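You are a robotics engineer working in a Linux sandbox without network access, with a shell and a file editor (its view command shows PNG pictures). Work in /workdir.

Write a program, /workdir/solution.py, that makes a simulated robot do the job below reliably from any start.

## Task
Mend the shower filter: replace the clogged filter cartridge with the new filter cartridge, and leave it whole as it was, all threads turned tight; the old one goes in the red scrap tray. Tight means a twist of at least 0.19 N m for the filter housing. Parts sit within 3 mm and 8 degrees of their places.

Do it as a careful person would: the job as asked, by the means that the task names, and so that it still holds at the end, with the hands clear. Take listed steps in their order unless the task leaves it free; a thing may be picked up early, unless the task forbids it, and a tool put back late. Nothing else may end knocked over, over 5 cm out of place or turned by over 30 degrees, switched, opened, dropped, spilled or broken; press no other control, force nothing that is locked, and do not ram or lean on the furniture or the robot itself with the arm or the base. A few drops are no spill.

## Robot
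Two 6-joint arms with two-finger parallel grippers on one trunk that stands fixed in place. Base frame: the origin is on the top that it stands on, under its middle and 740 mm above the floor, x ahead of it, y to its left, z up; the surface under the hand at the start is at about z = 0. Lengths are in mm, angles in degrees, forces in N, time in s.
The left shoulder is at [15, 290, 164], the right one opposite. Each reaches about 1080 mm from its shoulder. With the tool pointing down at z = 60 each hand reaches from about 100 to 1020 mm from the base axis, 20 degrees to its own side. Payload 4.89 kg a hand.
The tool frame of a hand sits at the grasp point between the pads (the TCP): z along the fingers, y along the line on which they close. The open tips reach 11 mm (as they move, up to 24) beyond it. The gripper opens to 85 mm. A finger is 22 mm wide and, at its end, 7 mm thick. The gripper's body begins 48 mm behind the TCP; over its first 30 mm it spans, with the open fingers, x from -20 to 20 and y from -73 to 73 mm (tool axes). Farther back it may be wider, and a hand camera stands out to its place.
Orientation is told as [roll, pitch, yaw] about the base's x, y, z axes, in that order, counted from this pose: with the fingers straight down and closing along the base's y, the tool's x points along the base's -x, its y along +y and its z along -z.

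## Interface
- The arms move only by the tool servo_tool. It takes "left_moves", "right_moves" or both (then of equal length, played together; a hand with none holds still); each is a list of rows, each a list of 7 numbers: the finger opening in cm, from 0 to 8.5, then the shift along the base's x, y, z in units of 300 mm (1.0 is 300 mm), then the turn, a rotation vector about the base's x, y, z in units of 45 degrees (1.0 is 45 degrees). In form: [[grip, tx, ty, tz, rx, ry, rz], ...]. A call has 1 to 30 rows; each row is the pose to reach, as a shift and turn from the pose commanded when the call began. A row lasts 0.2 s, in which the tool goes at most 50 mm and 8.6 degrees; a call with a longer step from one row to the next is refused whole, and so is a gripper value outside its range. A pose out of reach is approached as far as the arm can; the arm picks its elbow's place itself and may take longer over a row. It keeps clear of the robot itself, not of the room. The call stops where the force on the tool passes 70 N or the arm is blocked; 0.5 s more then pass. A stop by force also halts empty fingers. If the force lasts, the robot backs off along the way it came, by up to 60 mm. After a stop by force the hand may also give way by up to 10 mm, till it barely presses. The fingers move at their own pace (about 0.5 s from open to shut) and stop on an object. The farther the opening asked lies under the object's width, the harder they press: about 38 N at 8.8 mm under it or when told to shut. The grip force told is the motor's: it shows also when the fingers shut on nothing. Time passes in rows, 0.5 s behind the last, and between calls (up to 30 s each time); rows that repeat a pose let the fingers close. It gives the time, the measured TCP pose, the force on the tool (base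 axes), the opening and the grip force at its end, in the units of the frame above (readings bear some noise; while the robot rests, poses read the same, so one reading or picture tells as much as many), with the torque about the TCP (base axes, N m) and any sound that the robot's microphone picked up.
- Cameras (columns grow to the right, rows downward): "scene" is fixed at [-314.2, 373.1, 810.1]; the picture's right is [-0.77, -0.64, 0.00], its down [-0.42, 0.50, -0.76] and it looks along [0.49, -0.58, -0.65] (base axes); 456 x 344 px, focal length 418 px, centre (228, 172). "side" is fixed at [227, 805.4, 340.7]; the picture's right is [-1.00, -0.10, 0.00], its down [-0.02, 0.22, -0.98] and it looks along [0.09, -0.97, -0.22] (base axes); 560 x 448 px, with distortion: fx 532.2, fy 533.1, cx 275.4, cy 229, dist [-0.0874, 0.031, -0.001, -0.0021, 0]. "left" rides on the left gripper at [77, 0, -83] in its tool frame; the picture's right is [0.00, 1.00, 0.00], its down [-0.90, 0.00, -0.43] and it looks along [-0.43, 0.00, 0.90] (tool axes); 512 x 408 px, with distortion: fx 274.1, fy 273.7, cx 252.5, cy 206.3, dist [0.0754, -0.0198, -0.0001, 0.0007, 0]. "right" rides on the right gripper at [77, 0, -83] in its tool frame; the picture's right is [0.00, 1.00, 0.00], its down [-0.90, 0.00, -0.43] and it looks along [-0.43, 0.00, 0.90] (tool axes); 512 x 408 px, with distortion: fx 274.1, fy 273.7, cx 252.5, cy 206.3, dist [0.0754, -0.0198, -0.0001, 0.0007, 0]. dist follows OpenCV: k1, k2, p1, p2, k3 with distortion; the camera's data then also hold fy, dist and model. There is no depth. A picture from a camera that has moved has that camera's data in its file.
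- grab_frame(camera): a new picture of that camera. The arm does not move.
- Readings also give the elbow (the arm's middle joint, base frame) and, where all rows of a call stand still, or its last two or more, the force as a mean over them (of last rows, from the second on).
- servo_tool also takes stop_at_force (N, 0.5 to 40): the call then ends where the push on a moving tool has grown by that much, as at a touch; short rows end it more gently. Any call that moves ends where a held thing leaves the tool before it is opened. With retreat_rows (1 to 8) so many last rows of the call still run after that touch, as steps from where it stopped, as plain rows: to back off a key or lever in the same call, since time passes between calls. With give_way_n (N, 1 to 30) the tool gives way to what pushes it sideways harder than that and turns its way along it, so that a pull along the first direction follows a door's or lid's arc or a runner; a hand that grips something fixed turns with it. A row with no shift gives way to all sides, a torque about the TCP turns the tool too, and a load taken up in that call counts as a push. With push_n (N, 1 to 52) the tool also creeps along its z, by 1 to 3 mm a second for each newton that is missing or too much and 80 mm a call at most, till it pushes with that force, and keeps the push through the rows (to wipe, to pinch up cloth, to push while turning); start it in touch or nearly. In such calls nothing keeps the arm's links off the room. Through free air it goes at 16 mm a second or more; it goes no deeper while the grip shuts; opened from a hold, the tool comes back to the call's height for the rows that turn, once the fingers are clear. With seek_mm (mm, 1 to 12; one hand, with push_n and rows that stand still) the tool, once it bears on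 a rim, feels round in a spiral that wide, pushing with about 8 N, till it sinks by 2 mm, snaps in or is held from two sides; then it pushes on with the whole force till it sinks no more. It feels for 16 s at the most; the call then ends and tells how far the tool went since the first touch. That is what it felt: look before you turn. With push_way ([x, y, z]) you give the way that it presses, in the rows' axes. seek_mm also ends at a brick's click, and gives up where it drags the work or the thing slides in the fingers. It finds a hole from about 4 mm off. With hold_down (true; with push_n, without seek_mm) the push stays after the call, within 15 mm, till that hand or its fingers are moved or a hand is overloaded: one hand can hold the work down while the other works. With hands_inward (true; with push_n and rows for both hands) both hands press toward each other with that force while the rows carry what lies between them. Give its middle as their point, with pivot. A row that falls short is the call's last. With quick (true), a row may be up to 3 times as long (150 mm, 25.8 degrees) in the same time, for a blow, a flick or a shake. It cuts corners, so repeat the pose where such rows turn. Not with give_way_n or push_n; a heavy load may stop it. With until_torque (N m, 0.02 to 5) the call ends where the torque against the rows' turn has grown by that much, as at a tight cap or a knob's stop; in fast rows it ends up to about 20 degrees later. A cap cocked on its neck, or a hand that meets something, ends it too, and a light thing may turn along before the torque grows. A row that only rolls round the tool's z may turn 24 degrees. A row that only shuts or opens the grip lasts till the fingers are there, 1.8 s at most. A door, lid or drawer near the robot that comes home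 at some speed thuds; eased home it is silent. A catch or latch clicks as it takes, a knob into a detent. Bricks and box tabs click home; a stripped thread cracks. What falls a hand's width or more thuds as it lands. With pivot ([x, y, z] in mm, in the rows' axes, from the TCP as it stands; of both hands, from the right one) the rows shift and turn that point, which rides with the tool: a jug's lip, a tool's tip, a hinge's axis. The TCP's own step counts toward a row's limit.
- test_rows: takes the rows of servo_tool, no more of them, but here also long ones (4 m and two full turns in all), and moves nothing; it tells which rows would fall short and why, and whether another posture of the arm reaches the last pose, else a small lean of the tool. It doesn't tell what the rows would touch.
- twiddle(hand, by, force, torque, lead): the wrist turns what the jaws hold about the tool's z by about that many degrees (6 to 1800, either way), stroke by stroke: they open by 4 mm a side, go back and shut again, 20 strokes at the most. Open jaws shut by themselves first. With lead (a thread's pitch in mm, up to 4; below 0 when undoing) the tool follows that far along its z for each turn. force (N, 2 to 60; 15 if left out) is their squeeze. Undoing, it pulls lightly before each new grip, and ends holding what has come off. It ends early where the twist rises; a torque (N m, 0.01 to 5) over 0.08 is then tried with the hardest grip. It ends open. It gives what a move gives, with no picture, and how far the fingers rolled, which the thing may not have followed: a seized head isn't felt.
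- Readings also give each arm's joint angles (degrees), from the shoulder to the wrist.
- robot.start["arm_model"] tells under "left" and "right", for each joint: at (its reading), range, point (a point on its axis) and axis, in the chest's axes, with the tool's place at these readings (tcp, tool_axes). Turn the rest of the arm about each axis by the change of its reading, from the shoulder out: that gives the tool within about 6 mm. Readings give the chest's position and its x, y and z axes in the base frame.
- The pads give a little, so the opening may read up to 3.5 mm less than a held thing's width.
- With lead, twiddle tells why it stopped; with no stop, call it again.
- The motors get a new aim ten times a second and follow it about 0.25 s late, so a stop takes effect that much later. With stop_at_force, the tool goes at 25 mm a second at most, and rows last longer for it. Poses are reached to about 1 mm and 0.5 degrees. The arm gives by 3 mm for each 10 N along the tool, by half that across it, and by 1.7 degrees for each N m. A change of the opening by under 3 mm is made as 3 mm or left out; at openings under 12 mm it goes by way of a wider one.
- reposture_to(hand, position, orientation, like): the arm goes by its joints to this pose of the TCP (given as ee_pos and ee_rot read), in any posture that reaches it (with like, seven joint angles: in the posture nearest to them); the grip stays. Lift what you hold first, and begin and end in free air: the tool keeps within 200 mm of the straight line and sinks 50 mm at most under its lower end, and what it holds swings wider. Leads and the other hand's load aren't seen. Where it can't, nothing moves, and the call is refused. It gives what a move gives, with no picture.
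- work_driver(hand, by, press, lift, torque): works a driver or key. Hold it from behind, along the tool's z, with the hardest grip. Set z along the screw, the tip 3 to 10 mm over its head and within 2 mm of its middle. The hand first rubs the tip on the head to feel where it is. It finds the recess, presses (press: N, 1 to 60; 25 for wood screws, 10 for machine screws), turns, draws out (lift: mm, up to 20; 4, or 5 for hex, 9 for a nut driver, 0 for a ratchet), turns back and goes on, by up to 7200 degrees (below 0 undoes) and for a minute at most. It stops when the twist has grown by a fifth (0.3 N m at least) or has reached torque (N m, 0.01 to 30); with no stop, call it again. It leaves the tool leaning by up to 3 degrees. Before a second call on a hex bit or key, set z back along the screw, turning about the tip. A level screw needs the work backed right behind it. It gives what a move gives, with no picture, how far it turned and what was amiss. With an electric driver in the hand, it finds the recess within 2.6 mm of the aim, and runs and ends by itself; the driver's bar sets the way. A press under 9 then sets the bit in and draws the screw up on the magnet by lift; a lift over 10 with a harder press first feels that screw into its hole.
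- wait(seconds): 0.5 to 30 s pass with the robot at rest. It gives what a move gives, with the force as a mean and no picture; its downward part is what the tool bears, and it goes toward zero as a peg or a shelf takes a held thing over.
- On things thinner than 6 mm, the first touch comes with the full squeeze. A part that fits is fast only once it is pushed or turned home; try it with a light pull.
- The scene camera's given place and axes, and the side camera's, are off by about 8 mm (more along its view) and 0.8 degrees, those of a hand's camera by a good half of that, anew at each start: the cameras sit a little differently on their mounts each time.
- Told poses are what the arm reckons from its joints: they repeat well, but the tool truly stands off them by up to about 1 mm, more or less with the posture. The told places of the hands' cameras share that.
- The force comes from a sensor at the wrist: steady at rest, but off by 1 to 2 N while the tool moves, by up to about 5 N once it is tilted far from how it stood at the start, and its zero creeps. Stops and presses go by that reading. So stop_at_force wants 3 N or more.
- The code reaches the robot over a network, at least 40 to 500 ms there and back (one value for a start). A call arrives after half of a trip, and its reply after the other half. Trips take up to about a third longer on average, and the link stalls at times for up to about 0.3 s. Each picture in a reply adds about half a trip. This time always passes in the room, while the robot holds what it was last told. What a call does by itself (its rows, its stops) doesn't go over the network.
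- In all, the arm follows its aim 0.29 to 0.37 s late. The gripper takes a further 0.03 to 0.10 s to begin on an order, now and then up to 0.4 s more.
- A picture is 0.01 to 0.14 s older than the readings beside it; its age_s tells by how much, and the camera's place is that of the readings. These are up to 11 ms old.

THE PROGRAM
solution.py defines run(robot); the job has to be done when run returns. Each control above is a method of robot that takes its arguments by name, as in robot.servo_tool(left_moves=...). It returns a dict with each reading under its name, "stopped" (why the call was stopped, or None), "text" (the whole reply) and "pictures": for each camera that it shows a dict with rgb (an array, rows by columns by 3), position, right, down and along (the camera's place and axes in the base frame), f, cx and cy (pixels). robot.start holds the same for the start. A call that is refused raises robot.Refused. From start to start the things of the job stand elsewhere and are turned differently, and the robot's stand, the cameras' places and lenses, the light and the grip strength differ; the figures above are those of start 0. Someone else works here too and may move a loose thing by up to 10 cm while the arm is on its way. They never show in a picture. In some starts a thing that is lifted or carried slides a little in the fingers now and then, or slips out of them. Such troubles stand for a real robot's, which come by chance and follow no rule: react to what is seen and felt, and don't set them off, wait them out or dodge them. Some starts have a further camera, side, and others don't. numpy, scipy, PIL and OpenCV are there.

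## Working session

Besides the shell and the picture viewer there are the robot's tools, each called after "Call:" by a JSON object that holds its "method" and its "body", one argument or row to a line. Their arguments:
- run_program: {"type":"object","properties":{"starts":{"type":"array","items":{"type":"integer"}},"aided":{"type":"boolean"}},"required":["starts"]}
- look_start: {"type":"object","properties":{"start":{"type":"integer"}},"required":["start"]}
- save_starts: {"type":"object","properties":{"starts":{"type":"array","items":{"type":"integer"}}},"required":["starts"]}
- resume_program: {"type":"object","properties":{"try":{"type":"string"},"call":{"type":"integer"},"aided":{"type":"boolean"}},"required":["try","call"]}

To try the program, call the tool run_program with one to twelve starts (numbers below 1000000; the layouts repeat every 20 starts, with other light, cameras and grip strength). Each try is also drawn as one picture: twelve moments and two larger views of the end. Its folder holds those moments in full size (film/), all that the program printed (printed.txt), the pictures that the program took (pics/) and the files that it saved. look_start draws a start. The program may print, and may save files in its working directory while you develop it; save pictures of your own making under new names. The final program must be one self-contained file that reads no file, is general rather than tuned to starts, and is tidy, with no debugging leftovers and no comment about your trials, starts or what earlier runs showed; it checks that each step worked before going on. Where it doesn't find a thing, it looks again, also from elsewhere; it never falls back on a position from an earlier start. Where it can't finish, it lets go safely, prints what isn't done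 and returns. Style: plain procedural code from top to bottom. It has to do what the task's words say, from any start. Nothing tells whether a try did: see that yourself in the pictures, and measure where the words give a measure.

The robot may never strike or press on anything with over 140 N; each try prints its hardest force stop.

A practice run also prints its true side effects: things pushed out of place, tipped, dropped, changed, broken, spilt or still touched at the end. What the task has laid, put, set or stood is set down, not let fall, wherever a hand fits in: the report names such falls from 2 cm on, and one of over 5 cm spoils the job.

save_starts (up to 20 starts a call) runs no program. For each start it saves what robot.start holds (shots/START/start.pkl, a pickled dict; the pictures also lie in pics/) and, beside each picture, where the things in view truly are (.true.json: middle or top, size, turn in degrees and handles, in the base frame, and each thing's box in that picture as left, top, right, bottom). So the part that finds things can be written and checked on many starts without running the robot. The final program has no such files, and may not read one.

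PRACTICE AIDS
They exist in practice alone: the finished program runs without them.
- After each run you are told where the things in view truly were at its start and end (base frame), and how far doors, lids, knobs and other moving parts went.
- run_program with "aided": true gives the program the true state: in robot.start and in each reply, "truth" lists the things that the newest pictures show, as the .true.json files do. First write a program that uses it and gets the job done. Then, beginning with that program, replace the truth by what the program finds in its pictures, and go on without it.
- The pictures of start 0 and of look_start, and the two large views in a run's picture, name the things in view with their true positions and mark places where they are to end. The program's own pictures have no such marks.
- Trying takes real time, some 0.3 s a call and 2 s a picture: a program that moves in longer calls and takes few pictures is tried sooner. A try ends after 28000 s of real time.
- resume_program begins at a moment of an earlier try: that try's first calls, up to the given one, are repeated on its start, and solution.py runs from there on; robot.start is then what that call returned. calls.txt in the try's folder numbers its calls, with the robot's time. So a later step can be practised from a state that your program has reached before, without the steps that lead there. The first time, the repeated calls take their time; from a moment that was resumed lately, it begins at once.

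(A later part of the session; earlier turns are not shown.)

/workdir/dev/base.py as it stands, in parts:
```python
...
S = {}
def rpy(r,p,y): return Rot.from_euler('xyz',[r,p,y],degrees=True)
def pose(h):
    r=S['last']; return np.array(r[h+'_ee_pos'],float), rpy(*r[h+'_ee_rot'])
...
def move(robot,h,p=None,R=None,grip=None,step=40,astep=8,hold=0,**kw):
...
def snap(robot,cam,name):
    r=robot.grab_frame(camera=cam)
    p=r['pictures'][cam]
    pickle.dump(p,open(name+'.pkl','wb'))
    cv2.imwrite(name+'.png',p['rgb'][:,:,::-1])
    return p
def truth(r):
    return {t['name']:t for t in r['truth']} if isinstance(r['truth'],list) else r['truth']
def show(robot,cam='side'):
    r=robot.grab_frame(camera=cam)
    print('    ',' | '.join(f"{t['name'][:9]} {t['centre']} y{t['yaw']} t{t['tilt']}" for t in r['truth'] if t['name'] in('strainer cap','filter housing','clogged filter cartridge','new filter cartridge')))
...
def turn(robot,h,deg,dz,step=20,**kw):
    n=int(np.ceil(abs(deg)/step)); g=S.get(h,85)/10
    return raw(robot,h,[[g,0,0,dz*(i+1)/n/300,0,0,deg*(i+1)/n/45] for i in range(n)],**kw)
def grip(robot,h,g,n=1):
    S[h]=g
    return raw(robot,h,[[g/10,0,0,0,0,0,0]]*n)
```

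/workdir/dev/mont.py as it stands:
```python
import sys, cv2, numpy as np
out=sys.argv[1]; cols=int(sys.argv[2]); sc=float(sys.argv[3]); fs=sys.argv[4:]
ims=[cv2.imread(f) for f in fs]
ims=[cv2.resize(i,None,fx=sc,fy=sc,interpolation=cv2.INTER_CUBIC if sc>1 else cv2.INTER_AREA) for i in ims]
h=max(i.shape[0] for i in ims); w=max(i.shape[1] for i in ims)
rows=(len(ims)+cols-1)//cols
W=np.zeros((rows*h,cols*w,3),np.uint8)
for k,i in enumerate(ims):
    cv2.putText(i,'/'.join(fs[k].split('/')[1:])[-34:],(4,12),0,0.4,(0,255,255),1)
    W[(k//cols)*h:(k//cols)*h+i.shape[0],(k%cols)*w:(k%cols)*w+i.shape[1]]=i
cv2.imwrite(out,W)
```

```bash
cd /workdir; d=$(ls -d runs/* | tail -1); sed 's/ j=\[[^]]*\]//; s/new filte[^|]*|//' $d/printed.txt | cut -c1-170 | head -42; python3 dev/mont.py pics/m2.png 4 1.0 $d/a[0-9].png $d/b[0-9].png
```

```text
move right t=97.1 pos=[249.8, -230.1, 240.2] rot=[-0.1, 0.2, 90.3] F=[0.1, 0.1, -1.0] M=[-0.02, 0.02, -0.02] op=55.6 gf=38.4 stop=None
move right t=98.9 pos=[250.4, -230.0, 90.3] rot=[0.0, 0.2, 89.8] F=[0.4, 0.4, -1.0] M=[-0.07, 0.04, -0.02] op=55.6 gf=37.8 stop=None
move right t=101.7 pos=[250.5, -230.3, 77.7] rot=[-0.1, 0.1, 89.8] F=[0.7, 0.0, -0.4] M=[0.01, 0.07, 0.0] op=55.6 gf=37.8 stop=stopped in row 9 (right hand): the force on
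      strainer  [255.0, -80.0, 128.0] y-90.0 t0 | filter ho [250.0, -230.0, 48.0] y-21.0 t0 | clogged f [255.0, -80.0, 90.0] y-90.0 t0
raw right t=103.7 pos=[250.5, -230.3, 77.7] rot=[-0.1, 0.1, 89.8] F=[0.5, 0.2, 0.1] M=[-0.03, 0.09, 0.01] op=85.2 gf=0.0 stop=None
move right t=105.3 pos=[249.5, -229.6, 179.5] rot=[-0.2, 0.1, 89.8] F=[0.7, 0.7, -0.2] M=[-0.1, 0.09, -0.03] op=85.2 gf=0.1 stop=None
move right t=107.7 pos=[255.0, -80.1, 220.6] rot=[0.2, 0.3, 90.2] F=[0.4, -0.3, -0.2] M=[0.03, 0.05, -0.03] op=85.2 gf=0.1 stop=None
move right t=110.6 pos=[254.9, -80.0, 146.4] rot=[0.2, 0.0, 90.2] F=[0.5, 0.3, 0.4] M=[-0.06, 0.08, 0.0] op=60.4 gf=0.1 stop=None
raw right t=112.6 pos=[254.8, -80.1, 146.7] rot=[-0.1, -0.2, 89.8] F=[-0.3, -0.6, 3.4] M=[-0.08, 0.13, 0.0] op=42.0 gf=29.8 stop=None
raw right t=114.8 pos=[254.5, -80.0, 147.6] rot=[-0.2, -0.3, 89.8] F=[0.0, 0.5, 0.4] M=[-0.1, 0.0, 0.0] op=42.0 gf=29.9 stop=None
      strainer  [255.0, -80.0, 130.0] y-90.0 t1 | filter ho [250.0, -230.0, 48.0] y-21.0 t0 | clogged f [255.0, -80.0, 90.0] y-90.0 t0
raw right t=116.9 pos=[254.7, -80.0, 149.7] rot=[-0.2, -0.3, 89.8] F=[0.3, 0.2, 0.4] M=[-0.04, 0.03, -0.02] op=42.0 gf=29.9 stop=None
      strainer  [255.0, -80.0, 131.0] y-90.0 t1 | filter ho [250.0, -230.0, 48.0] y-21.0 t0 | clogged f [255.0, -80.0, 90.0] y-90.0 t0
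raw right t=119.1 pos=[254.7, -80.0, 151.5] rot=[-0.2, -0.3, 89.8] F=[0.4, 0.1, 0.3] M=[-0.01, 0.05, -0.03] op=42.0 gf=29.7 stop=None
      strainer  [255.0, -80.0, 133.0] y-90.0 t1 | filter ho [250.0, -230.0, 48.0] y-21.0 t0 | clogged f [255.0, -80.0, 90.0] y-90.0 t0
raw right t=121.3 pos=[254.6, -79.9, 153.6] rot=[-0.2, -0.3, 89.8] F=[1.1, 0.6, -0.2] M=[-0.1, 0.15, -0.03] op=42.0 gf=29.9 stop=None
      strainer  [254.0, -80.0, 135.0] y-90.0 t1 | filter ho [250.0, -230.0, 48.0] y-21.0 t0 | clogged f [255.0, -80.0, 90.0] y-90.0 t0
raw right t=123.5 pos=[254.6, -80.2, 155.2] rot=[-0.2, -0.3, 89.8] F=[0.2, 0.8, 0.2] M=[-0.12, 0.04, -0.03] op=42.0 gf=29.4 stop=None
      strainer  [254.0, -80.0, 137.0] y-90.0 t1 | filter ho [250.0, -230.0, 48.0] y-21.0 t0 | clogged f [255.0, -80.0, 90.0] y-90.0 t0
raw right t=125.7 pos=[254.7, -79.8, 158.1] rot=[-0.2, -0.3, 89.8] F=[0.3, -0.1, -0.2] M=[0.01, 0.06, -0.04] op=42.0 gf=30.1 stop=None
      strainer  [255.0, -80.0, 140.0] y-90.0 t1 | filter ho [250.0, -230.0, 48.0] y-21.0 t0 | clogged f [255.0, -80.0, 90.0] y-90.0 t0
move right t=127.7 pos=[255.2, -80.5, 199.7] rot=[-0.2, -0.3, 89.8] F=[0.2, 0.2, 0.0] M=[-0.05, 0.03, -0.03] op=42.0 gf=29.4 stop=None
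      strainer  [255.0, -80.0, 182.0] y-90.0 t1 | filter ho [250.0, -230.0, 48.0] y-21.0 t0 | clogged f [255.0, -80.0, 90.0] y-90.0 t0
move right t=130.4 pos=[299.6, -169.2, 200.1] rot=[0.0, -0.2, 89.8] F=[-0.1, 0.0, -0.7] M=[-0.02, 0.0, -0.01] op=42.0 gf=30.0 stop=None
move right t=132.4 pos=[300.4, -170.4, 40.2] rot=[0.0, -0.1, 89.8] F=[0.6, 0.3, 0.1] M=[-0.06, 0.08, 0.0] op=42.0 gf=29.7 stop=None
move right t=135.4 pos=[300.6, -170.3, 24.6] rot=[0.1, -0.1, 89.8] F=[0.4, 0.9, 1.0] M=[-0.09, 0.04, -0.01] op=42.0 gf=30.0 stop=stopped in row 10 (right hand): the force
      strainer  [300.0, -170.0, 7.0] y-90.0 t0 | filter ho [250.0, -230.0, 48.0] y-21.0 t0 | clogged f [255.0, -80.0, 90.0] y-90.0 t0
raw right t=137.4 pos=[300.6, -170.3, 24.5] rot=[0.1, -0.1, 89.8] F=[0.1, 0.3, 0.3] M=[-0.08, 0.02, 0.0] op=70.0 gf=0.0 stop=None
move right t=138.8 pos=[299.8, -169.8, 100.0] rot=[0.0, -0.2, 89.8] F=[0.6, 0.3, 0.1] M=[-0.05, 0.08, -0.04] op=70.0 gf=0.0 stop=None
move right t=141.2 pos=[299.4, -170.0, 219.7] rot=[0.0, -0.2, 89.8] F=[-0.1, 0.3, 0.0] M=[-0.04, -0.02, -0.03] op=70.0 gf=0.0 stop=None
move right t=142.8 pos=[255.2, -79.8, 220.3] rot=[0.0, 0.1, 90.3] F=[0.2, 0.2, 0.4] M=[-0.04, 0.05, -0.02] op=70.0 gf=0.0 stop=None
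move right t=145.8 pos=[255.3, -79.8, 125.4] rot=[-0.1, -0.2, 89.8] F=[-0.1, 0.7, 0.2] M=[-0.12, -0.02, 0.0] op=60.0 gf=0.1 stop=None
raw right t=147.2 pos=[255.3, -79.8, 125.8] rot=[-0.1, -0.2, 89.8] F=[-0.2, -0.2, 1.0] M=[-0.05, -0.02, -0.02] op=41.6 gf=32.8 stop=None
raw right t=149.4 pos=[255.1, -80.3, 127.0] rot=[-0.1, -0.2, 89.8] F=[0.3, 0.2, -0.9] M=[-0.04, 0.03, -0.01] op=41.6 gf=33.2 stop=None
      strainer  [300.0, -170.0, 6.0] y-90.0 t0 | filter ho [250.0, -230.0, 48.0] y-21.0 t0 | clogged f [255.0, -80.0, 91.0] y-90.0 t0
raw right t=151.6 pos=[255.0, -80.1, 128.8] rot=[-0.1, -0.2, 89.8] F=[0.1, 0.4, -0.7] M=[-0.08, 0.02, -0.02] op=41.6 gf=33.4 stop=None
      strainer  [300.0, -170.0, 6.0] y-90.0 t0 | filter ho [250.0, -230.0, 48.0] y-21.0 t0 | clogged f [255.0, -80.0, 93.0] y-90.0 t0
raw right t=153.8 pos=[255.0, -80.0, 130.8] rot=[-0.1, -0.2, 89.8] F=[0.5, 0.3, -0.8] M=[-0.07, 0.09, -0.02] op=41.6 gf=33.3 stop=None
      strainer  [300.0, -170.0, 6.0] y-90.0 t0 | filter ho [250.0, -230.0, 48.0] y-21.0 t0 | clogged f [255.0, -80.0, 95.0] y-90.0 t0
raw right t=156.0 pos=[255.2, -80.3, 132.6] rot=[-0.1, -0.2, 89.8] F=[-0.1, 0.2, -1.1] M=[-0.04, -0.01, -0.02] op=41.6 gf=32.9 stop=None
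      strainer  [300.0, -170.0, 6.0] y-90.0 t0 | filter ho [250.0, -230.0, 48.0] y-21.0 t0 | clogged f [255.0, -80.0, 97.0] y-90.0 t0
raw right t=158.2 pos=[255.1, -80.1, 134.8] rot=[-0.1, -0.2, 89.8] F=[0.1, 0.3, -0.4] M=[-0.04, 0.02, -0.03] op=41.6 gf=33.0 stop=None
```

View /workdir/pics/m2.png

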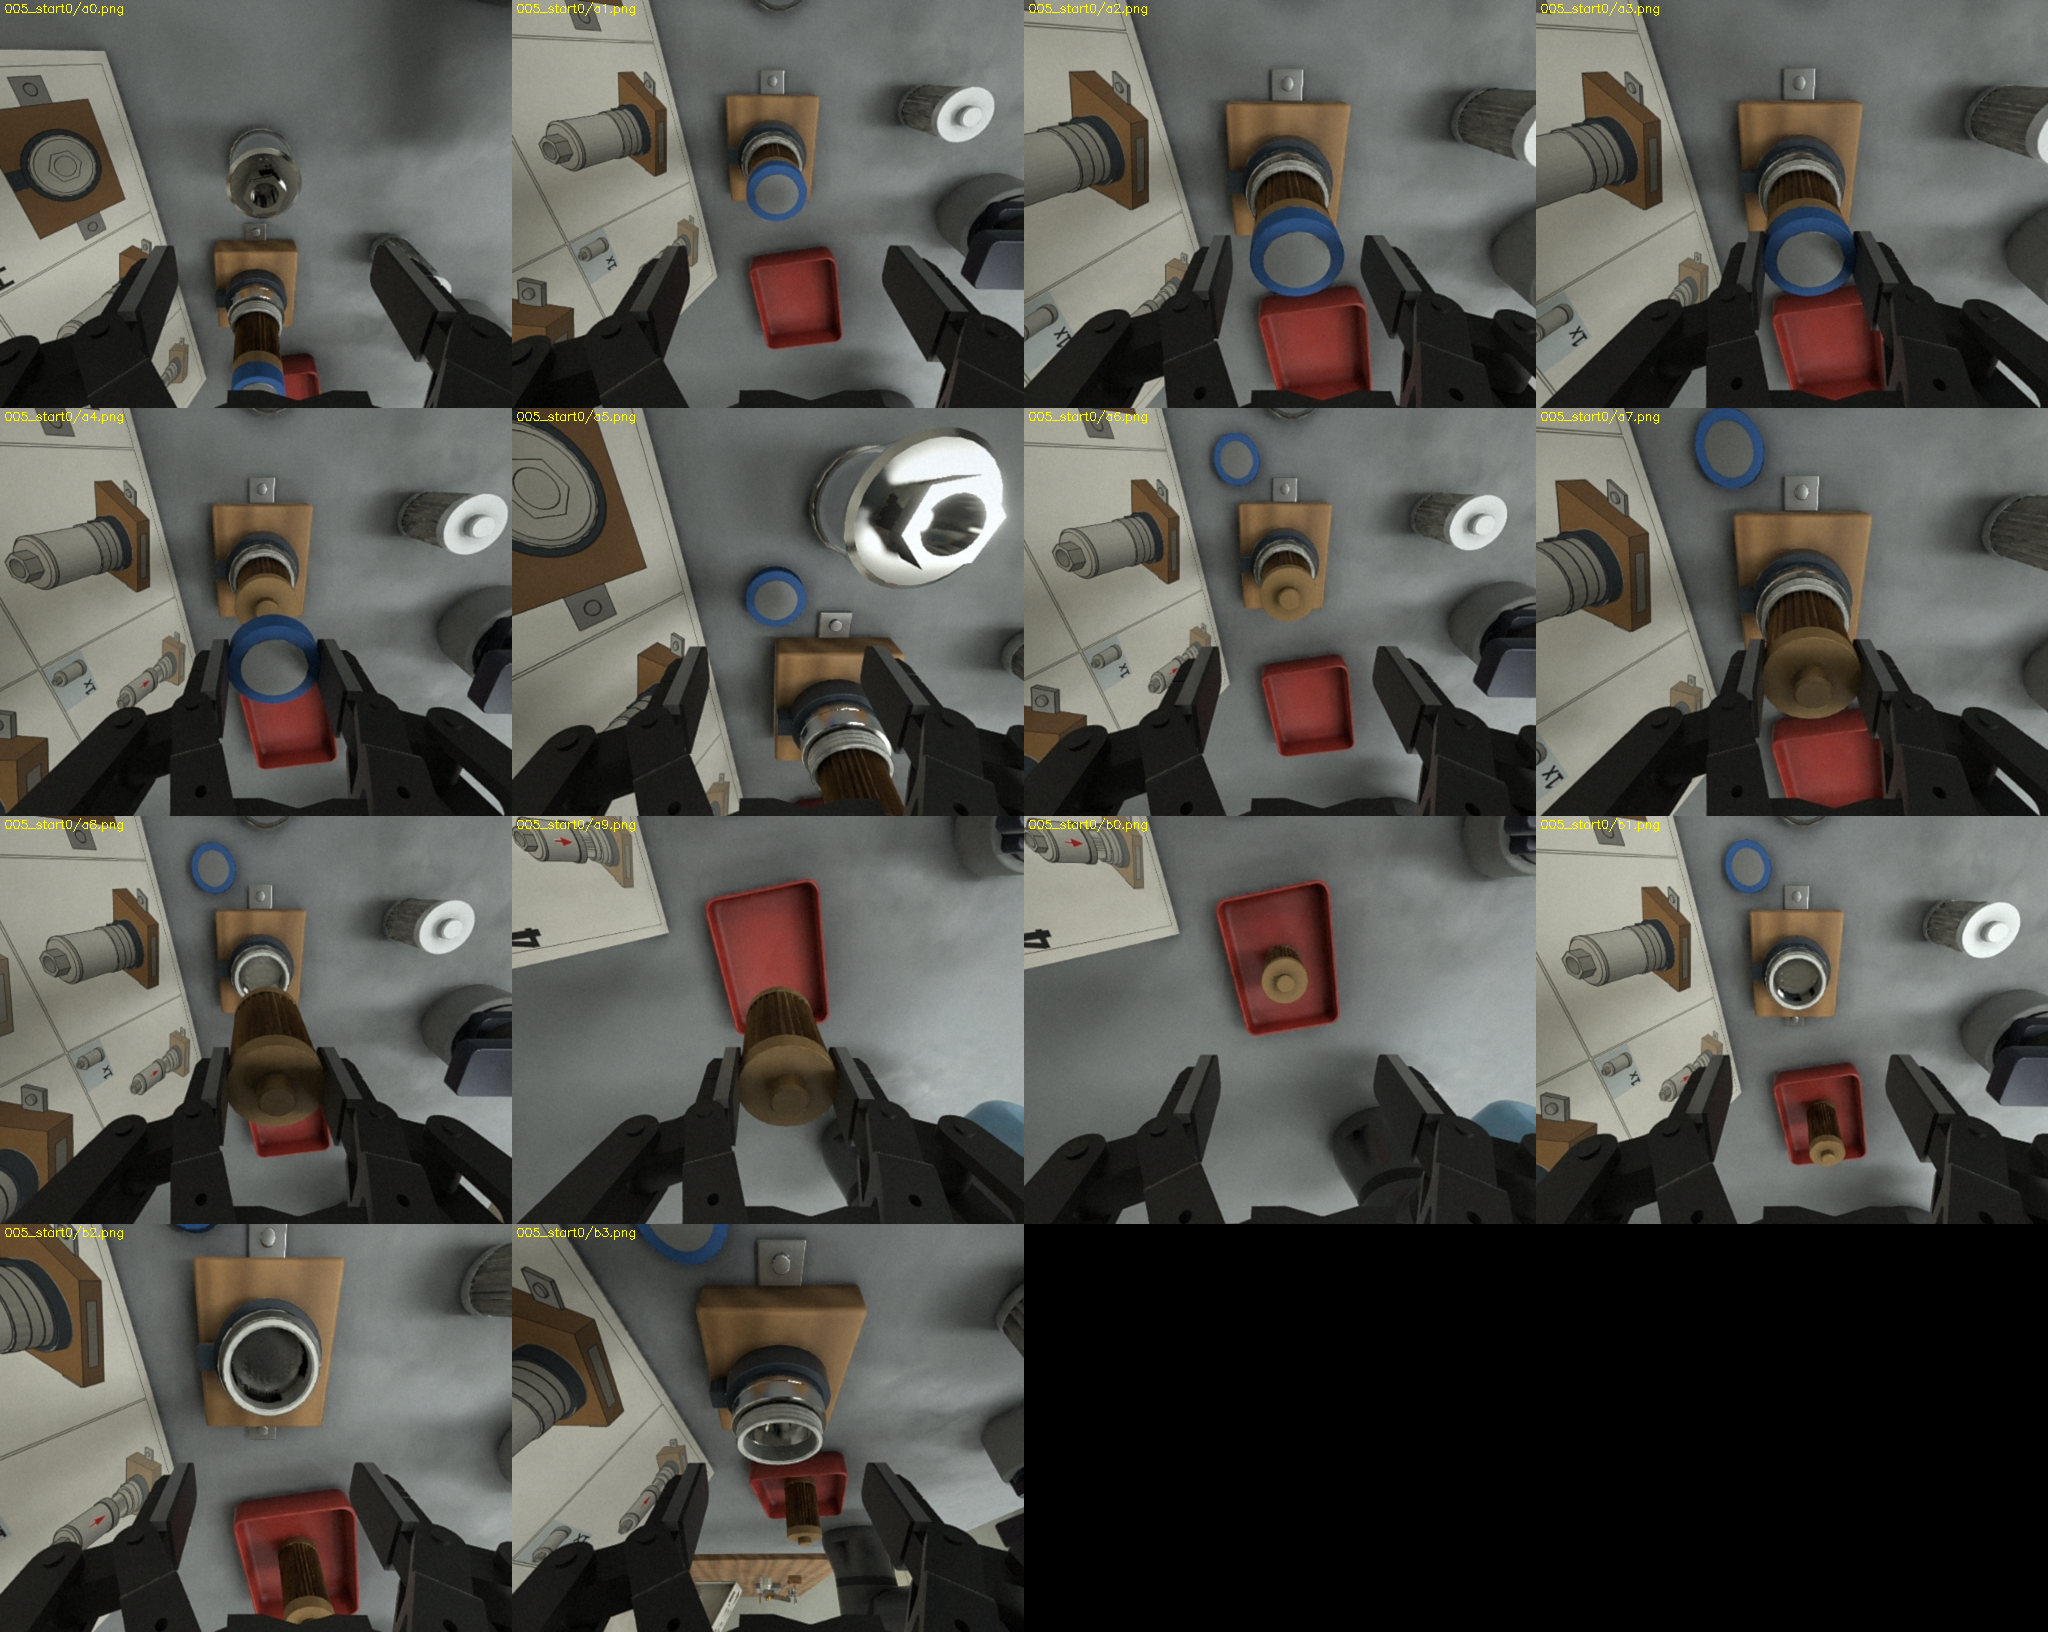

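```bash
cd /workdir; tail -2 runs/005_start0/calls.txt; cat dev/base.py > solution.py; cat >> solution.py <<'EOF'
def run(robot):
    S['last']=robot.start
    h='right'; S[h]=70
    x,y=255,-80
    move(robot,h,[103,-122,220],rpy(0,0,90))
    move(robot,h,[103,-122,76],step=20,hold=2,grip=60); snap(robot,h,'a0')
    grip(robot,h,32); snap(robot,h,'a1')
    move(robot,h,[103,-122,170]); show(robot)
    move(robot,h,[x,y,170]); snap(robot,h,'a2')
    for dx in (4,3,2,1,0):
        move(robot,h,[x+dx,y,158]); move(robot,h,[x+dx,y,158])
        move(robot,h,[x+dx,y,120],step=3,stop_at_force=5); show(robot)
    grip(robot,h,70)
    move(robot,h,[x,y,220])
    move(robot,h,[300,-170,220],rpy(0,0,0))
    move(robot,h,[300,-170,24.5],rpy(0,0,0),hold=2,grip=55)
    grip(robot,h,34); show(robot)
    move(robot,h,[300,-170,170],rpy(0,0,0))
    move(robot,h,[x,y,170],rpy(0,0,0))
    for dx in (4,3,2,1,0):
        move(robot,h,[x+dx,y,160]); move(robot,h,[x+dx,y,160])
        move(robot,h,[x+dx,y,140],step=3,stop_at_force=5); show(robot)
    grip(robot,h,70)
    move(robot,h,[x,y,220]); show(robot)
    move(robot,h,[250,-230,220],rpy(0,0,120))
    move(robot,h,[250,-230,77],hold=2)
    grip(robot,h,44)
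    move(robot,h,[250,-230,225])
    move(robot,h,[x,y,225]); snap(robot,h,'a3')
    move(robot,h,[x,y,160],step=5,stop_at_force=5); show(robot)
    move(robot,h,[x,y,135],step=2,stop_at_force=5); show(robot); snap(robot,h,'a4')
EOF
```

```text
125 183.2 s grab_frame
126 185.3 s servo_tool
```

Call:
{"method": "resume_program", "body": {
  "try": "005_start0",
  "call": 126,
  "aided": true
}}

```text
start 0: the program ran to its end; ended at 290 s after 71 calls; force stops 1, the hardest at 70 N; side effects: sf bowl is still touched; picture: runs/006_start0/film.png
truly, at the start (base frame, mm): new filter cartridge middle [103.0, -122.0, 40.0], turned 71.0 degrees; strainer cap middle [255.0, -80.0, 128.0], turned -90.0 degrees; filter housing middle [255.0, -80.0, 110.0], turned -90.0 degrees; clogged filter cartridge middle [255.0, -80.0, 90.0], turned -90.0 degrees; scrap top [215.0, 130.0, 4.0], turned -80.0 degrees; leaflet middle [447.0, -98.0, 133.0], turned -83.0 degrees; red scrap tray middle [215.0, 130.0, 15.0], turned -80.0 degrees
truly, at the end (base frame, mm): new filter cartridge middle [255.0, -80.0, 90.0], turned 71.0 degrees; strainer cap middle [300.0, -170.0, 6.0], turned -90.0 degrees; filter housing middle [255.0, -80.0, 119.0], turned -21.0 degrees; clogged filter cartridge middle [215.0, 130.0, 44.0], turned -90.0 degrees; scrap top [215.0, 130.0, 4.0], turned -80.0 degrees; leaflet middle [447.0, -98.0, 133.0], turned -83.0 degrees; red scrap tray middle [215.0, 130.0, 15.0], turned -80.0 degrees
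 ho [250.0, -230.0, 48.0] y-21.0 t0 | clogged f [215.0, 130.0, 44.0] y-90.0 t0
raw right t=267.9 pos=[255.3, -79.7, 145.3] rot=[0.4, -0.2, 0.1] F=[0.4, 0.5, -0.2] M=[-0.08, 0.07, -0.01] op=70.8 gf=0.0 j=[40.1, -9.8, 0.0, 129.8, 120.4, 89.8, 40.0] stop=None
      ['stops so far: 1, the hardest at 70 N']
move right t=269.3 pos=[254.4, -80.4, 220.1] rot=[0.4, -0.2, 0.1] F=[0.6, 0.2, -0.3] M=[-0.03, 0.12, -0.02] op=70.8 gf=0.0 j=[40.1, -15.0, 0.0, 121.8, 107.2, 89.8, 40.0] stop=None
     new filte [255.0, -80.0, 90.0] y71.0 t0 | strainer  [300.0, -170.0, 6.0] y-90.0 t0 | filter ho [250.0, -230.0, 48.0] y-21.0 t0 | clogged f [215.0, 130.0, 44.0] y-90.0 t0
move right t=273.9 pos=[250.3, -229.8, 219.5] rot=[0.0, 0.4, 119.8] F=[-0.6, 0.8, -0.1] M=[-0.13, -0.07, -0.03] op=70.8 gf=0.0 j=[15.5, -37.1, 0.0, 133.2, 96.2, 90.4, -104.3] stop=None
move right t=276.1 pos=[249.2, -229.7, 77.7] rot=[-0.3, 0.3, 119.7] F=[0.5, 0.5, 0.2] M=[-0.08, 0.06, -0.01] op=70.8 gf=0.1 j=[15.4, -26.4, 0.0, 151.5, 125.5, 90.2, -104.3] stop=None
raw right t=277.6 pos=[249.2, -229.7, 78.1] rot=[-0.4, 0.3, 119.7] F=[0.0, 0.8, 2.0] M=[-0.13, 0.01, 0.01] op=55.2 gf=36.4 j=[15.4, -26.5, 0.0, 151.5, 125.4, 90.2, -104.3] stop=None
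      ['stops so far: 1, the hardest at 70 N']
move right t=279.4 pos=[250.9, -230.2, 224.1] rot=[-0.2, 0.3, 119.7] F=[-0.1, 0.7, -1.1] M=[-0.12, 0.0, -0.05] op=55.2 gf=36.1 j=[15.2, -37.3, 0.0, 132.6, 95.6, 90.2, -104.5] stop=None
move right t=281.2 pos=[254.8, -79.3, 224.8] rot=[-0.2, 0.3, 119.8] F=[0.5, -0.1, -1.3] M=[0.01, 0.05, -0.03] op=55.2 gf=36.5 j=[40.5, -14.8, 0.0, 120.8, 106.2, 90.3, -79.3] stop=None
move right t=285.4 pos=[255.4, -80.4, 160.5] rot=[-0.3, 0.3, 119.7] F=[0.0, 0.3, -0.8] M=[-0.06, 0.01, -0.01] op=55.2 gf=36.0 j=[40.3, -11.0, 0.0, 128.2, 117.4, 90.3, -79.4] stop=None
     new filte [255.0, -80.0, 90.0] y71.0 t0 | strainer  [300.0, -170.0, 6.0] y-90.0 t0 | filter ho [256.0, -81.0, 131.0] y-21.0 t0 | clogged f [215.0, 130.0, 44.0] y-90.0 t0
move right t=288.4 pos=[254.8, -79.3, 149.6] rot=[-0.3, 0.2, 119.7] F=[0.3, 1.2, -0.5] M=[-0.13, 0.01, -0.04] op=55.2 gf=36.5 j=[40.4, -10.0, 0.0, 129.3, 119.5, 90.3, -79.3] stop=stopped in row 8 (right hand): the force on the tool changed by as much as was asked; the commanded pose now lies on the row's line, as far along as the tool got
     new filte [255.0, -80.0, 90.0] y71.0 t0 | strainer  [300.0, -170.0, 6.0] y-90.0 t0 | filter ho [255.0, -80.0, 119.0] y-21.0 t0 | clogged f [215.0, 130.0, 44.0] y-90.0 t0
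```

```bash
cd /workdir; d=$(ls -d runs/* | tail -1); sed 's/ j=\[[^]]*\]//; s/| filter ho.*//; s/ M=\[[^]]*\]//' $d/printed.txt | grep -v "stops so far" | cut -c1-190 | head -42
```

```text
move right t=187.1 pos=[102.9, -122.2, 219.4] rot=[0.0, 0.1, 90.2] F=[0.4, 0.6, -0.2] op=70.8 gf=0.1 stop=None
move right t=190.2 pos=[102.4, -122.0, 76.4] rot=[0.2, 0.1, 90.2] F=[0.5, 0.6, -0.1] op=60.8 gf=0.0 stop=None
raw right t=192.4 pos=[102.3, -122.0, 76.7] rot=[0.2, 0.1, 90.2] F=[0.1, 0.4, 1.0] op=41.6 gf=33.9 stop=None
move right t=194.6 pos=[103.5, -122.1, 169.3] rot=[0.2, 0.1, 90.2] F=[0.3, 0.6, -0.9] op=41.6 gf=34.0 stop=None
     new filte [104.0, -122.0, 133.0] y71.0 t0 | strainer  [300.0, -170.0, 6.0] y-90.0 t0 
move right t=196.9 pos=[255.0, -80.0, 169.9] rot=[0.2, 0.2, 90.2] F=[0.0, 0.6, -0.6] op=41.6 gf=33.9 stop=None
move right t=198.7 pos=[258.6, -79.5, 158.3] rot=[0.2, 0.1, 90.2] F=[-0.1, 0.4, -1.3] op=41.6 gf=34.1 stop=None
move right t=200.0 pos=[259.2, -80.5, 158.5] rot=[0.2, 0.1, 90.2] F=[0.2, 0.7, -0.6] op=41.6 gf=34.1 stop=None
move right t=201.8 pos=[258.9, -80.4, 150.9] rot=[0.2, 0.1, 90.2] F=[-0.1, 0.4, 0.6] op=41.6 gf=33.3 stop=stopped in row 5 (right hand): the force on the tool changed by as much as was asked
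     new filte [259.0, -80.0, 114.0] y71.0 t0 | strainer  [300.0, -170.0, 6.0] y-90.0 t0 
move right t=203.6 pos=[258.3, -79.6, 157.6] rot=[0.2, 0.1, 90.2] F=[-0.5, 1.0, -1.3] op=41.6 gf=33.6 stop=None
move right t=204.8 pos=[258.3, -79.6, 158.4] rot=[0.2, 0.2, 90.2] F=[-0.4, 0.6, -1.4] op=41.6 gf=33.5 stop=None
move right t=206.8 pos=[257.6, -80.0, 149.2] rot=[0.5, 0.1, 90.2] F=[-2.0, 0.4, 0.4] op=41.6 gf=33.5 stop=stopped in row 5 (right hand): the force on the tool changed by as much as was asked
     new filte [257.0, -80.0, 113.0] y71.0 t0 | strainer  [300.0, -170.0, 6.0] y-90.0 t0 
move right t=208.5 pos=[257.6, -79.7, 158.2] rot=[0.2, 0.2, 90.2] F=[0.2, 0.2, -0.9] op=41.6 gf=33.6 stop=None
move right t=209.8 pos=[256.8, -80.3, 157.9] rot=[0.2, 0.1, 90.2] F=[0.2, -0.1, -0.9] op=41.6 gf=33.7 stop=None
move right t=211.7 pos=[256.3, -80.2, 148.4] rot=[0.3, 0.1, 90.2] F=[-0.1, 1.3, -0.9] op=41.6 gf=33.6 stop=stopped in row 5 (right hand): the force on the tool changed by as much as was aske
     new filte [256.0, -80.0, 112.0] y71.0 t0 | strainer  [300.0, -170.0, 6.0] y-90.0 t0 
move right t=213.5 pos=[256.5, -80.4, 158.5] rot=[0.2, 0.2, 90.2] F=[0.0, 0.0, -0.9] op=41.6 gf=33.8 stop=None
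move right t=214.7 pos=[255.8, -79.7, 158.0] rot=[0.2, 0.1, 90.2] F=[0.0, 0.0, -1.2] op=41.6 gf=33.7 stop=None
move right t=218.2 pos=[256.4, -79.4, 126.8] rot=[0.2, 0.1, 90.2] F=[0.4, 0.5, 0.6] op=41.6 gf=33.7 stop=stopped in row 13 (right hand): the force on the tool changed by as much as was asked
     new filte [256.0, -80.0, 90.0] y71.0 t0 | strainer  [300.0, -170.0, 6.0] y-90.0 t0 
move right t=220.0 pos=[254.9, -80.6, 157.9] rot=[0.2, 0.2, 90.2] F=[-0.2, 0.6, -0.8] op=41.6 gf=33.8 stop=None
move right t=221.2 pos=[255.1, -79.5, 158.5] rot=[0.2, 0.2, 90.2] F=[0.2, 0.7, -0.6] op=41.6 gf=33.6 stop=None
move right t=224.7 pos=[255.1, -79.7, 126.7] rot=[0.2, 0.1, 90.2] F=[0.0, 0.2, 0.9] op=41.6 gf=33.5 stop=stopped in row 13 (right hand): the force on the tool changed by as much as was asked
     new filte [255.0, -80.0, 90.0] y71.0 t0 | strainer  [300.0, -170.0, 6.0] y-90.0 t0 
raw right t=226.7 pos=[255.0, -79.7, 126.7] rot=[0.1, 0.1, 90.2] F=[-0.4, 0.6, 0.6] op=70.4 gf=0.0 stop=None
move right t=228.3 pos=[254.9, -80.7, 220.5] rot=[0.1, 0.1, 90.2] F=[0.2, 0.3, 0.1] op=70.4 gf=0.1 stop=None
move right t=231.7 pos=[300.4, -170.2, 219.6] rot=[0.2, 0.2, 0.0] F=[-0.1, 1.3, 0.3] op=70.4 gf=0.0 stop=None
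move right t=233.9 pos=[299.9, -169.9, 40.5] rot=[-0.6, 0.6, 0.1] F=[0.0, -0.2, 3.0] op=55.6 gf=0.2 stop=stopped in row 7 (right hand): the force on the tool passed its limit at 70 N (the re
raw right t=235.3 pos=[299.9, -169.9, 40.4] rot=[-0.6, 0.6, 0.1] F=[0.5, 1.1, 0.0] op=33.6 gf=0.2 stop=None
     new filte [255.0, -80.0, 90.0] y71.0 t0 | strainer  [300.0, -170.0, 6.0] y-90.0 t0 
move right t=237.7 pos=[299.4, -170.0, 169.9] rot=[-0.1, -0.1, 0.1] F=[0.0, 0.3, -0.3] op=33.6 gf=0.0 stop=None
move right t=239.3 pos=[255.1, -79.7, 170.2] rot=[0.2, -0.2, 0.1] F=[0.0, 0.2, -0.1] op=33.6 gf=0.0 stop=None
move right t=240.7 pos=[259.7, -80.0, 159.9] rot=[0.4, -0.1, 0.1] F=[-0.3, 0.5, 0.4] op=33.6 gf=0.1 stop=None
move right t=241.9 pos=[259.1, -80.8, 159.7] rot=[0.4, -0.2, 0.1] F=[0.0, 0.5, -0.1] op=33.6 gf=0.1 stop=None
move right t=244.3 pos=[259.1, -79.6, 145.5] rot=[0.3, -0.1, 0.1] F=[-0.1, 0.2, 1.0] op=33.6 gf=0.2 stop=stopped in row 7 (right hand): the force on the tool changed by as much as was asked;
     new filte [255.0, -80.0, 90.0] y71.0 t0 | strainer  [300.0, -170.0, 6.0] y-90.0 t0 
move right t=246.1 pos=[257.4, -79.7, 160.2] rot=[0.4, -0.2, 0.1] F=[-0.1, 0.8, -0.1] op=33.6 gf=0.1 stop=None
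move right t=247.3 pos=[258.2, -80.5, 159.8] rot=[0.4, -0.2, 0.1] F=[-0.1, 0.6, -0.4] op=33.6 gf=0.1 stop=None
move right t=249.6 pos=[258.4, -80.0, 145.4] rot=[0.3, -0.1, 0.1] F=[0.1, 0.6, 1.1] op=33.6 gf=0.4 stop=stopped in row 7 (right hand): the force on the tool changed by as much as was asked; 
     new filte [255.0, -80.0, 90.0] y71.0 t0 | strainer  [300.0, -170.0, 6.0] y-90.0 t0 
```

```bash
cd /workdir; tail -1 runs/006_start0/calls.txt; cat dev/base.py > solution.py; cat >> solution.py <<'EOF'
def run(robot):
    S['last']=robot.start
    h='right'; S[h]=44
    x,y=255,-80
    turn(robot,h,60,0,push_n=4); show(robot)
    for k in range(6):
        r=turn(robot,h,-260,0,push_n=4,until_torque=0.15,step=15); show(robot)
        if r['stopped']: break
        grip(robot,h,70)
        turn(robot,h,260,0)
        grip(robot,h,44)
    for k in range(14):
        r=turn(robot,h,-4,0,step=2); show(robot)
EOF
```

```text
197 289.3 s grab_frame
```

Call:
{"method": "resume_program", "body": {
  "try": "006_start0",
  "call": 197,
  "aided": true
}}

```text
start 0: the program ran to its end; ended at 369 s after 52 calls; force stops 1, the hardest at 70 N; side effects: sf bowl is still touched; picture: runs/007_start0/film.png
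truly, at the start (base frame, mm): new filter cartridge middle [103.0, -122.0, 40.0], turned 71.0 degrees; strainer cap middle [255.0, -80.0, 128.0], turned -90.0 degrees; filter housing middle [255.0, -80.0, 110.0], turned -90.0 degrees; clogged filter cartridge middle [255.0, -80.0, 90.0], turned -90.0 degrees; scrap top [215.0, 130.0, 4.0], turned -80.0 degrees; leaflet middle [447.0, -98.0, 133.0], turned -83.0 degrees; red scrap tray middle [215.0, 130.0, 15.0], turned -80.0 degrees
truly, at the end (base frame, mm): new filter cartridge middle [255.0, -80.0, 90.0], turned 71.0 degrees; strainer cap middle [300.0, -170.0, 6.0], turned -90.0 degrees; filter housing middle [255.0, -80.0, 110.0], turned -22.0 degrees; clogged filter cartridge middle [215.0, 130.0, 44.0], turned -90.0 degrees; scrap top [215.0, 130.0, 4.0], turned -80.0 degrees; leaflet middle [447.0, -98.0, 133.0], turned -83.0 degrees; red scrap tray middle [215.0, 130.0, 15.0], turned -80.0 degrees
0 | filter ho [255.0, -80.0, 110.0] y-22.0 t0 | clogged f [215.0, 130.0, 44.0] y-90.0 t0
raw right t=358.4 pos=[255.4, -80.0, 136.1] rot=[0.0, 0.2, 114.3] F=[0.4, -0.6, -0.4] M=[-0.05, 0.08, 1.19] op=55.6 gf=37.9 j=[40.2, -8.8, 0.0, 130.4, 121.6, 90.2, -74.0] stop=None
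      ['stops so far: 1, the hardest at 70 N']
     new filte [255.0, -80.0, 90.0] y71.0 t0 | strainer  [300.0, -170.0, 6.0] y-90.0 t0 | filter ho [255.0, -80.0, 110.0] y-22.0 t0 | clogged f [215.0, 130.0, 44.0] y-90.0 t0
raw right t=360.4 pos=[255.2, -79.5, 136.0] rot=[0.0, 0.2, 109.7] F=[0.0, 0.6, 0.4] M=[-0.06, -0.02, 1.04] op=55.6 gf=37.5 j=[40.3, -8.7, 0.0, 130.4, 121.6, 90.2, -69.4] stop=None
      ['stops so far: 1, the hardest at 70 N']
     new filte [255.0, -80.0, 90.0] y71.0 t0 | strainer  [300.0, -170.0, 6.0] y-90.0 t0 | filter ho [255.0, -80.0, 110.0] y-22.0 t0 | clogged f [215.0, 130.0, 44.0] y-90.0 t0
raw right t=362.3 pos=[255.1, -79.3, 136.1] rot=[0.0, 0.2, 105.8] F=[0.2, 0.9, 0.4] M=[-0.11, -0.07, 0.92] op=55.2 gf=38.1 j=[40.3, -8.7, 0.0, 130.4, 121.7, 90.2, -65.4] stop=None
      ['stops so far: 1, the hardest at 70 N']
     new filte [255.0, -80.0, 90.0] y71.0 t0 | strainer  [300.0, -170.0, 6.0] y-90.0 t0 | filter ho [255.0, -80.0, 110.0] y-22.0 t0 | clogged f [215.0, 130.0, 44.0] y-90.0 t0
raw right t=364.3 pos=[255.1, -79.4, 136.1] rot=[0.0, 0.2, 102.1] F=[-0.1, 1.8, 0.0] M=[-0.09, 0.05, 1.13] op=54.8 gf=37.4 j=[40.3, -8.7, 0.0, 130.3, 121.6, 90.1, -61.8] stop=None
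      ['stops so far: 1, the hardest at 70 N']
     new filte [255.0, -80.0, 90.0] y71.0 t0 | strainer  [300.0, -170.0, 6.0] y-90.0 t0 | filter ho [255.0, -80.0, 110.0] y-22.0 t0 | clogged f [215.0, 130.0, 44.0] y-90.0 t0
raw right t=366.3 pos=[255.2, -79.3, 136.1] rot=[0.0, 0.1, 98.0] F=[0.2, 1.0, 0.7] M=[-0.06, -0.01, 0.99] op=54.8 gf=37.4 j=[40.3, -8.7, 0.0, 130.3, 121.6, 90.1, -57.7] stop=None
      ['stops so far: 1, the hardest at 70 N']
     new filte [255.0, -80.0, 90.0] y71.0 t0 | strainer  [300.0, -170.0, 6.0] y-90.0 t0 | filter ho [255.0, -80.0, 110.0] y-22.0 t0 | clogged f [215.0, 130.0, 44.0] y-90.0 t0
raw right t=368.3 pos=[255.2, -79.4, 136.1] rot=[0.0, 0.1, 93.4] F=[0.2, -0.3, 0.5] M=[0.03, -0.04, 0.85] op=55.6 gf=37.8 j=[40.3, -8.7, 0.0, 130.4, 121.7, 90.1, -53.1] stop=None
      ['stops so far: 1, the hardest at 70 N']
     new filte [255.0, -80.0, 90.0] y71.0 t0 | strainer  [300.0, -170.0, 6.0] y-90.0 t0 | filter ho [255.0, -80.0, 110.0] y-22.0 t0 | clogged f [215.0, 130.0, 44.0] y-90.0 t0
```

```bash
cd /workdir; d=$(ls -d runs/* | tail -1); sed 's/ j=\[[^]]*\]//; s/new filte.*| filter ho//; s/| clogged.*//' $d/printed.txt | grep -v "^ *\['stops so far: 1, the hardest at 70 N'\]" | cut -c1-260 | head -42
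```

```text
raw right t=291.1 pos=[255.5, -80.1, 148.6] rot=[0.0, 0.4, 176.9] F=[1.8, 1.6, 4.0] M=[-0.06, 0.03, -1.54] op=55.2 gf=36.6 stop=None
      [255.0, -80.0, 119.0] y-19.0 t0 
raw right t=296.3 pos=[255.2, -79.6, 146.3] rot=[0.0, 0.4, -80.3] F=[3.1, 2.9, 2.7] M=[-0.09, 0.15, 0.03] op=55.2 gf=36.0 stop=None
      [255.0, -80.0, 117.0] y83.0 t0 
raw right t=298.7 pos=[255.2, -79.5, 146.3] rot=[0.0, 0.4, -80.5] F=[0.6, 0.5, 0.6] M=[-0.08, 0.1, -0.01] op=70.0 gf=0.0 stop=None
raw right t=302.3 pos=[254.7, -80.6, 145.4] rot=[-0.1, 0.1, 179.9] F=[0.6, 0.3, 0.1] M=[-0.07, 0.08, -0.02] op=70.0 gf=0.1 stop=None
raw right t=303.8 pos=[254.9, -79.9, 145.9] rot=[-0.2, 0.2, 179.8] F=[1.3, 3.5, 0.8] M=[-0.15, 0.14, 0.0] op=55.2 gf=38.0 stop=None
raw right t=308.4 pos=[255.4, -80.3, 143.9] rot=[-0.1, 0.1, -80.4] F=[0.4, 0.2, 3.4] M=[-0.06, 0.07, 0.04] op=55.2 gf=38.1 stop=None
      [255.0, -80.0, 115.0] y-178.0 t0 
raw right t=310.4 pos=[255.4, -80.4, 142.4] rot=[-0.2, 0.1, -80.5] F=[0.3, 0.7, 0.3] M=[-0.1, 0.05, -0.01] op=70.0 gf=0.0 stop=None
raw right t=314.0 pos=[255.4, -80.3, 142.3] rot=[0.1, 0.1, 179.8] F=[0.0, 0.2, 0.2] M=[-0.05, -0.01, -0.01] op=70.0 gf=0.0 stop=None
raw right t=315.4 pos=[255.4, -80.0, 142.8] rot=[0.1, 0.1, 179.8] F=[0.1, 1.7, 1.3] M=[-0.03, 0.01, -0.01] op=55.6 gf=38.1 stop=None
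raw right t=320.1 pos=[255.3, -80.0, 140.4] rot=[0.1, 0.1, -80.6] F=[0.0, -0.1, 3.4] M=[-0.04, 0.0, 0.03] op=55.6 gf=37.8 stop=None
      [255.0, -80.0, 113.0] y-78.0 t0 
raw right t=322.1 pos=[255.1, -80.0, 139.4] rot=[0.1, 0.1, -80.2] F=[-0.3, -0.3, 0.7] M=[0.02, -0.03, 0.0] op=70.4 gf=0.1 stop=None
raw right t=325.7 pos=[254.8, -80.2, 139.2] rot=[0.0, 0.0, 179.8] F=[0.0, 0.6, 0.1] M=[-0.1, 0.0, -0.02] op=70.4 gf=0.0 stop=None
raw right t=327.1 pos=[254.9, -79.9, 139.7] rot=[-0.1, 0.0, 179.7] F=[-0.5, 1.8, 2.4] M=[-0.01, -0.03, -0.01] op=54.4 gf=34.9 stop=None
raw right t=331.8 pos=[255.5, -80.5, 137.5] rot=[0.0, -0.1, -80.0] F=[-0.7, 0.2, 3.6] M=[-0.02, -0.01, 0.01] op=54.4 gf=34.7 stop=None
      [255.0, -80.0, 111.0] y22.0 t0 
raw right t=333.8 pos=[255.2, -80.5, 136.4] rot=[0.0, -0.1, -80.2] F=[0.3, -0.2, 0.2] M=[0.02, 0.05, -0.01] op=70.8 gf=0.1 stop=None
raw right t=337.4 pos=[255.1, -80.4, 136.1] rot=[0.0, 0.1, 179.7] F=[0.5, 0.7, -0.1] M=[-0.11, 0.06, 0.0] op=70.8 gf=0.2 stop=None
raw right t=338.8 pos=[255.2, -80.0, 136.5] rot=[-0.1, 0.1, 179.6] F=[0.1, 3.1, 1.8] M=[-0.05, -0.01, -0.02] op=55.6 gf=37.5 stop=None
raw right t=340.5 pos=[255.1, -80.0, 136.1] rot=[-0.1, 0.1, 145.0] F=[-0.2, 0.9, 1.5] M=[-0.01, 0.05, -0.23] op=55.2 gf=37.5 stop=stopped in row 5 (right hand): the torque grew by the amount asked; the commanded pose is now the measured one
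      ['stops so far: 1, the hardest at 70 N', 'stopped in row 5 (right hand): the torque grew by the amount asked; the commanded pose is now the measured one']
      [255.0, -80.0, 110.0] y-6.0 t0 
raw right t=342.5 pos=[255.1, -80.0, 136.1] rot=[-0.1, 0.1, 144.6] F=[0.3, 0.7, -0.2] M=[-0.12, 0.02, 0.24] op=55.2 gf=37.9 stop=None
      [255.0, -80.0, 110.0] y-9.0 t0 
raw right t=344.5 pos=[255.1, -80.0, 136.1] rot=[-0.1, 0.1, 140.6] F=[0.1, -0.1, 0.0] M=[-0.04, -0.01, 0.27] op=55.2 gf=38.0 stop=None
      [255.0, -80.0, 110.0] y-13.0 t0 
raw right t=346.4 pos=[255.1, -80.0, 136.1] rot=[-0.1, 0.1, 136.7] F=[0.6, 0.0, 0.4] M=[-0.04, 0.05, 0.33] op=55.2 gf=37.9 stop=None
      [255.0, -80.0, 110.0] y-17.0 t0 
raw right t=348.4 pos=[255.1, -80.0, 136.0] rot=[-0.1, 0.1, 132.5] F=[1.1, 0.0, 0.2] M=[-0.06, 0.11, 0.33] op=55.2 gf=37.9 stop=None
      [255.0, -80.0, 110.0] y-21.0 t0 
raw right t=350.4 pos=[255.0, -79.8, 136.0] rot=[-0.1, 0.2, 129.6] F=[0.3, 0.5, 0.1] M=[-0.12, 0.05, 0.83] op=55.2 gf=37.8 stop=None
      [255.0, -80.0, 110.0] y-22.0 t0 
raw right t=352.4 pos=[254.9, -79.7, 136.0] rot=[-0.1, 0.2, 125.4] F=[-0.2, 0.4, 0.5] M=[-0.08, -0.04, 0.71] op=54.8 gf=38.3 stop=None
      [255.0, -80.0, 110.0] y-22.0 t0 
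raw right t=354.4 pos=[255.0, -79.3, 136.0] rot=[0.0, 0.2, 121.8] F=[-1.3, 2.9, 0.0] M=[-0.06, 0.04, 1.04] op=54.8 gf=37.8 stop=None
      [255.0, -80.0, 110.0] y-22.0 t0 
raw right t=356.4 pos=[255.2, -79.6, 136.0] rot=[0.0, 0.2, 118.2] F=[0.2, 0.3, 0.0] M=[-0.05, 0.02, 1.24] op=55.2 gf=38.1 stop=None
      [255.0, -80.0, 110.0] y-22.0 t0 
raw right t=358.4 pos=[255.4, -80.0, 136.1] rot=[0.0, 0.2, 114.3] F=[0.4, -0.6, -0.4] M=[-0.05, 0.08, 1.19] op=55.6 gf=37.9 stop=None
```

```bash
cd /workdir; cat dev/base.py > solution.py; cat >> solution.py <<'EOF'
def run(robot):
    S['last']=robot.start
    T=truth(robot.start)
    h='left'
    p,_=pose(h)
    move(robot,h,[p[0],p[1],430])
    move(robot,h,[450,420,430],rpy(0,0,20))
    move(robot,h,[400,700,430],rpy(0,0,60))
    move(robot,h,[190,820,430],rpy(0,0,90))
    h='right'
    p,_=pose(h)
    move(robot,h,[p[0],p[1],400])
    move(robot,h,[230,0,400]); snap(robot,h,'a0'); snap(robot,'scene','a1')
    p,_=pose(h)
    def test(t,yaw,full=False):
        up=np.array([t[0],t[1],260])
        rows=[[8.5,*((up-p)/300),0,0,yaw/45],[8.5,*((np.array(t)-p)/300),0,0,yaw/45]]
        r=robot.test_rows(right_moves=[[float(x) for x in q] for q in rows])
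        if full: print(r)
        print(t,yaw,r['text'].replace('\n',' / ')[:330])
    test([300,0,77],0,True)
    for t in ([156,-261,77],[130,-290,77],[103,-122,77],[102,237,80],[90,0,80],[304,311,80]):
        for yaw in (-90,0,90,170): test(t,yaw)
EOF
```

```text
(no output)
```

Call:
{"method": "run_program", "body": {
  "starts": [9],
  "aided": true
}}

```text
start 9: the program ran to its end; ended at 14 s after 33 calls; force stops 0; side effects: none; picture: runs/008_start9/film.png
truly, at the start (base frame, mm): new filter cartridge middle [156.0, -261.0, 40.0], turned -34.0 degrees; strainer cap middle [255.0, -30.0, 128.0], turned -90.0 degrees; filter housing middle [255.0, -30.0, 110.0], turned -90.0 degrees; clogged filter cartridge middle [255.0, -30.0, 90.0], turned -90.0 degrees; scrap top [136.0, 223.0, 4.0], turned -102.0 degrees; leaflet middle [519.0, 7.0, 133.0], turned -102.0 degrees
truly, at the end (base frame, mm): new filter cartridge middle [156.0, -261.0, 40.0], turned -34.0 degrees; strainer cap middle [255.0, -30.0, 128.0], turned -90.0 degrees; filter housing middle [255.0, -30.0, 110.0], turned -90.0 degrees; clogged filter cartridge middle [255.0, -30.0, 90.0], turned -90.0 degrees; scrap top [136.0, 223.0, 4.0], turned -102.0 degrees; leaflet middle [519.0, 7.0, 133.0], turned -102.0 degrees
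290, 77] 90 right hand would fall short: row 2 (row 2: the arm would meet the robot's body; short by 180.0 mm and 0.0 degrees; no clear posture reaches the last pose from here; it does with the tool turned by [-30.0, 0.0, 0.0] degrees about the base axes)
[130, -290, 77] 170 right hand would fall short: row 2 (row 2: the arm would meet the robot's body; short by 154.0 mm and 0.0 degrees; no clear posture reaches the last pose from here; it does with the tool turned by [-15.0, 3.0, 0.0] degrees about the base axes)
[103, -122, 77] -90 every row is in reach
[103, -122, 77] 0 every row is in reach
[103, -122, 77] 90 every row is in reach
[103, -122, 77] 170 every row is in reach
[102, 237, 80] -90 right hand would fall short: row 1 (row 1: the arm would meet the other arm; short by 8.0 mm and 2.0 degrees; another posture of the arm reaches the last pose)
[102, 237, 80] 0 right hand would fall short: row 1 (row 1: the arm would meet the other arm; short by 8.0 mm and 0.0 degrees; another posture of the arm reaches the last pose)
[102, 237, 80] 90 right hand would fall short: row 1 (row 1: the arm would meet the other arm; short by 8.0 mm and 2.0 degrees; another posture of the arm reaches the last pose)
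[102, 237, 80] 170 right hand would fall short: row 1 (row 1: the arm would meet the other arm; short by 8.0 mm and 5.0 degrees; another posture of the arm reaches the last pose)
[90, 0, 80] -90 every row is in reach
[90, 0, 80] 0 right hand would fall short: row 2 (row 2: the arm would meet the robot's body; short by 21.0 mm and 0.0 degrees; no clear posture reaches the last pose from here; it does with the tool turned by [-15.0, 0.0, 0.0] degrees about the base axes)
[90, 0, 80] 90 every row is in reach
[90, 0, 80] 170 every row is in reach
[304, 311, 80] -90 right hand would fall short: row 1, 2 (row 1: the arm would meet the other arm; short by 85.0 mm and 21.0 degrees; another posture of the arm reaches the last pose)
[304, 311, 80] 0 right hand would fall short: row 1, 2 (row 1: the arm would meet the other arm; short by 86.0 mm and 0.0 degrees; another posture of the arm reaches the last pose)
[304, 311, 80] 90 right hand would fall short: row 1, 2 (row 1: the arm would meet the other arm; short by 85.0 mm and 21.0 degrees; another posture of the arm reaches the last pose)
[304, 311, 80] 170 right hand would fall short: row 1, 2 (row 1: the arm would meet the other arm; short by 85.0 mm and 41.0 degrees; another posture of the arm reaches the last pose)
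```

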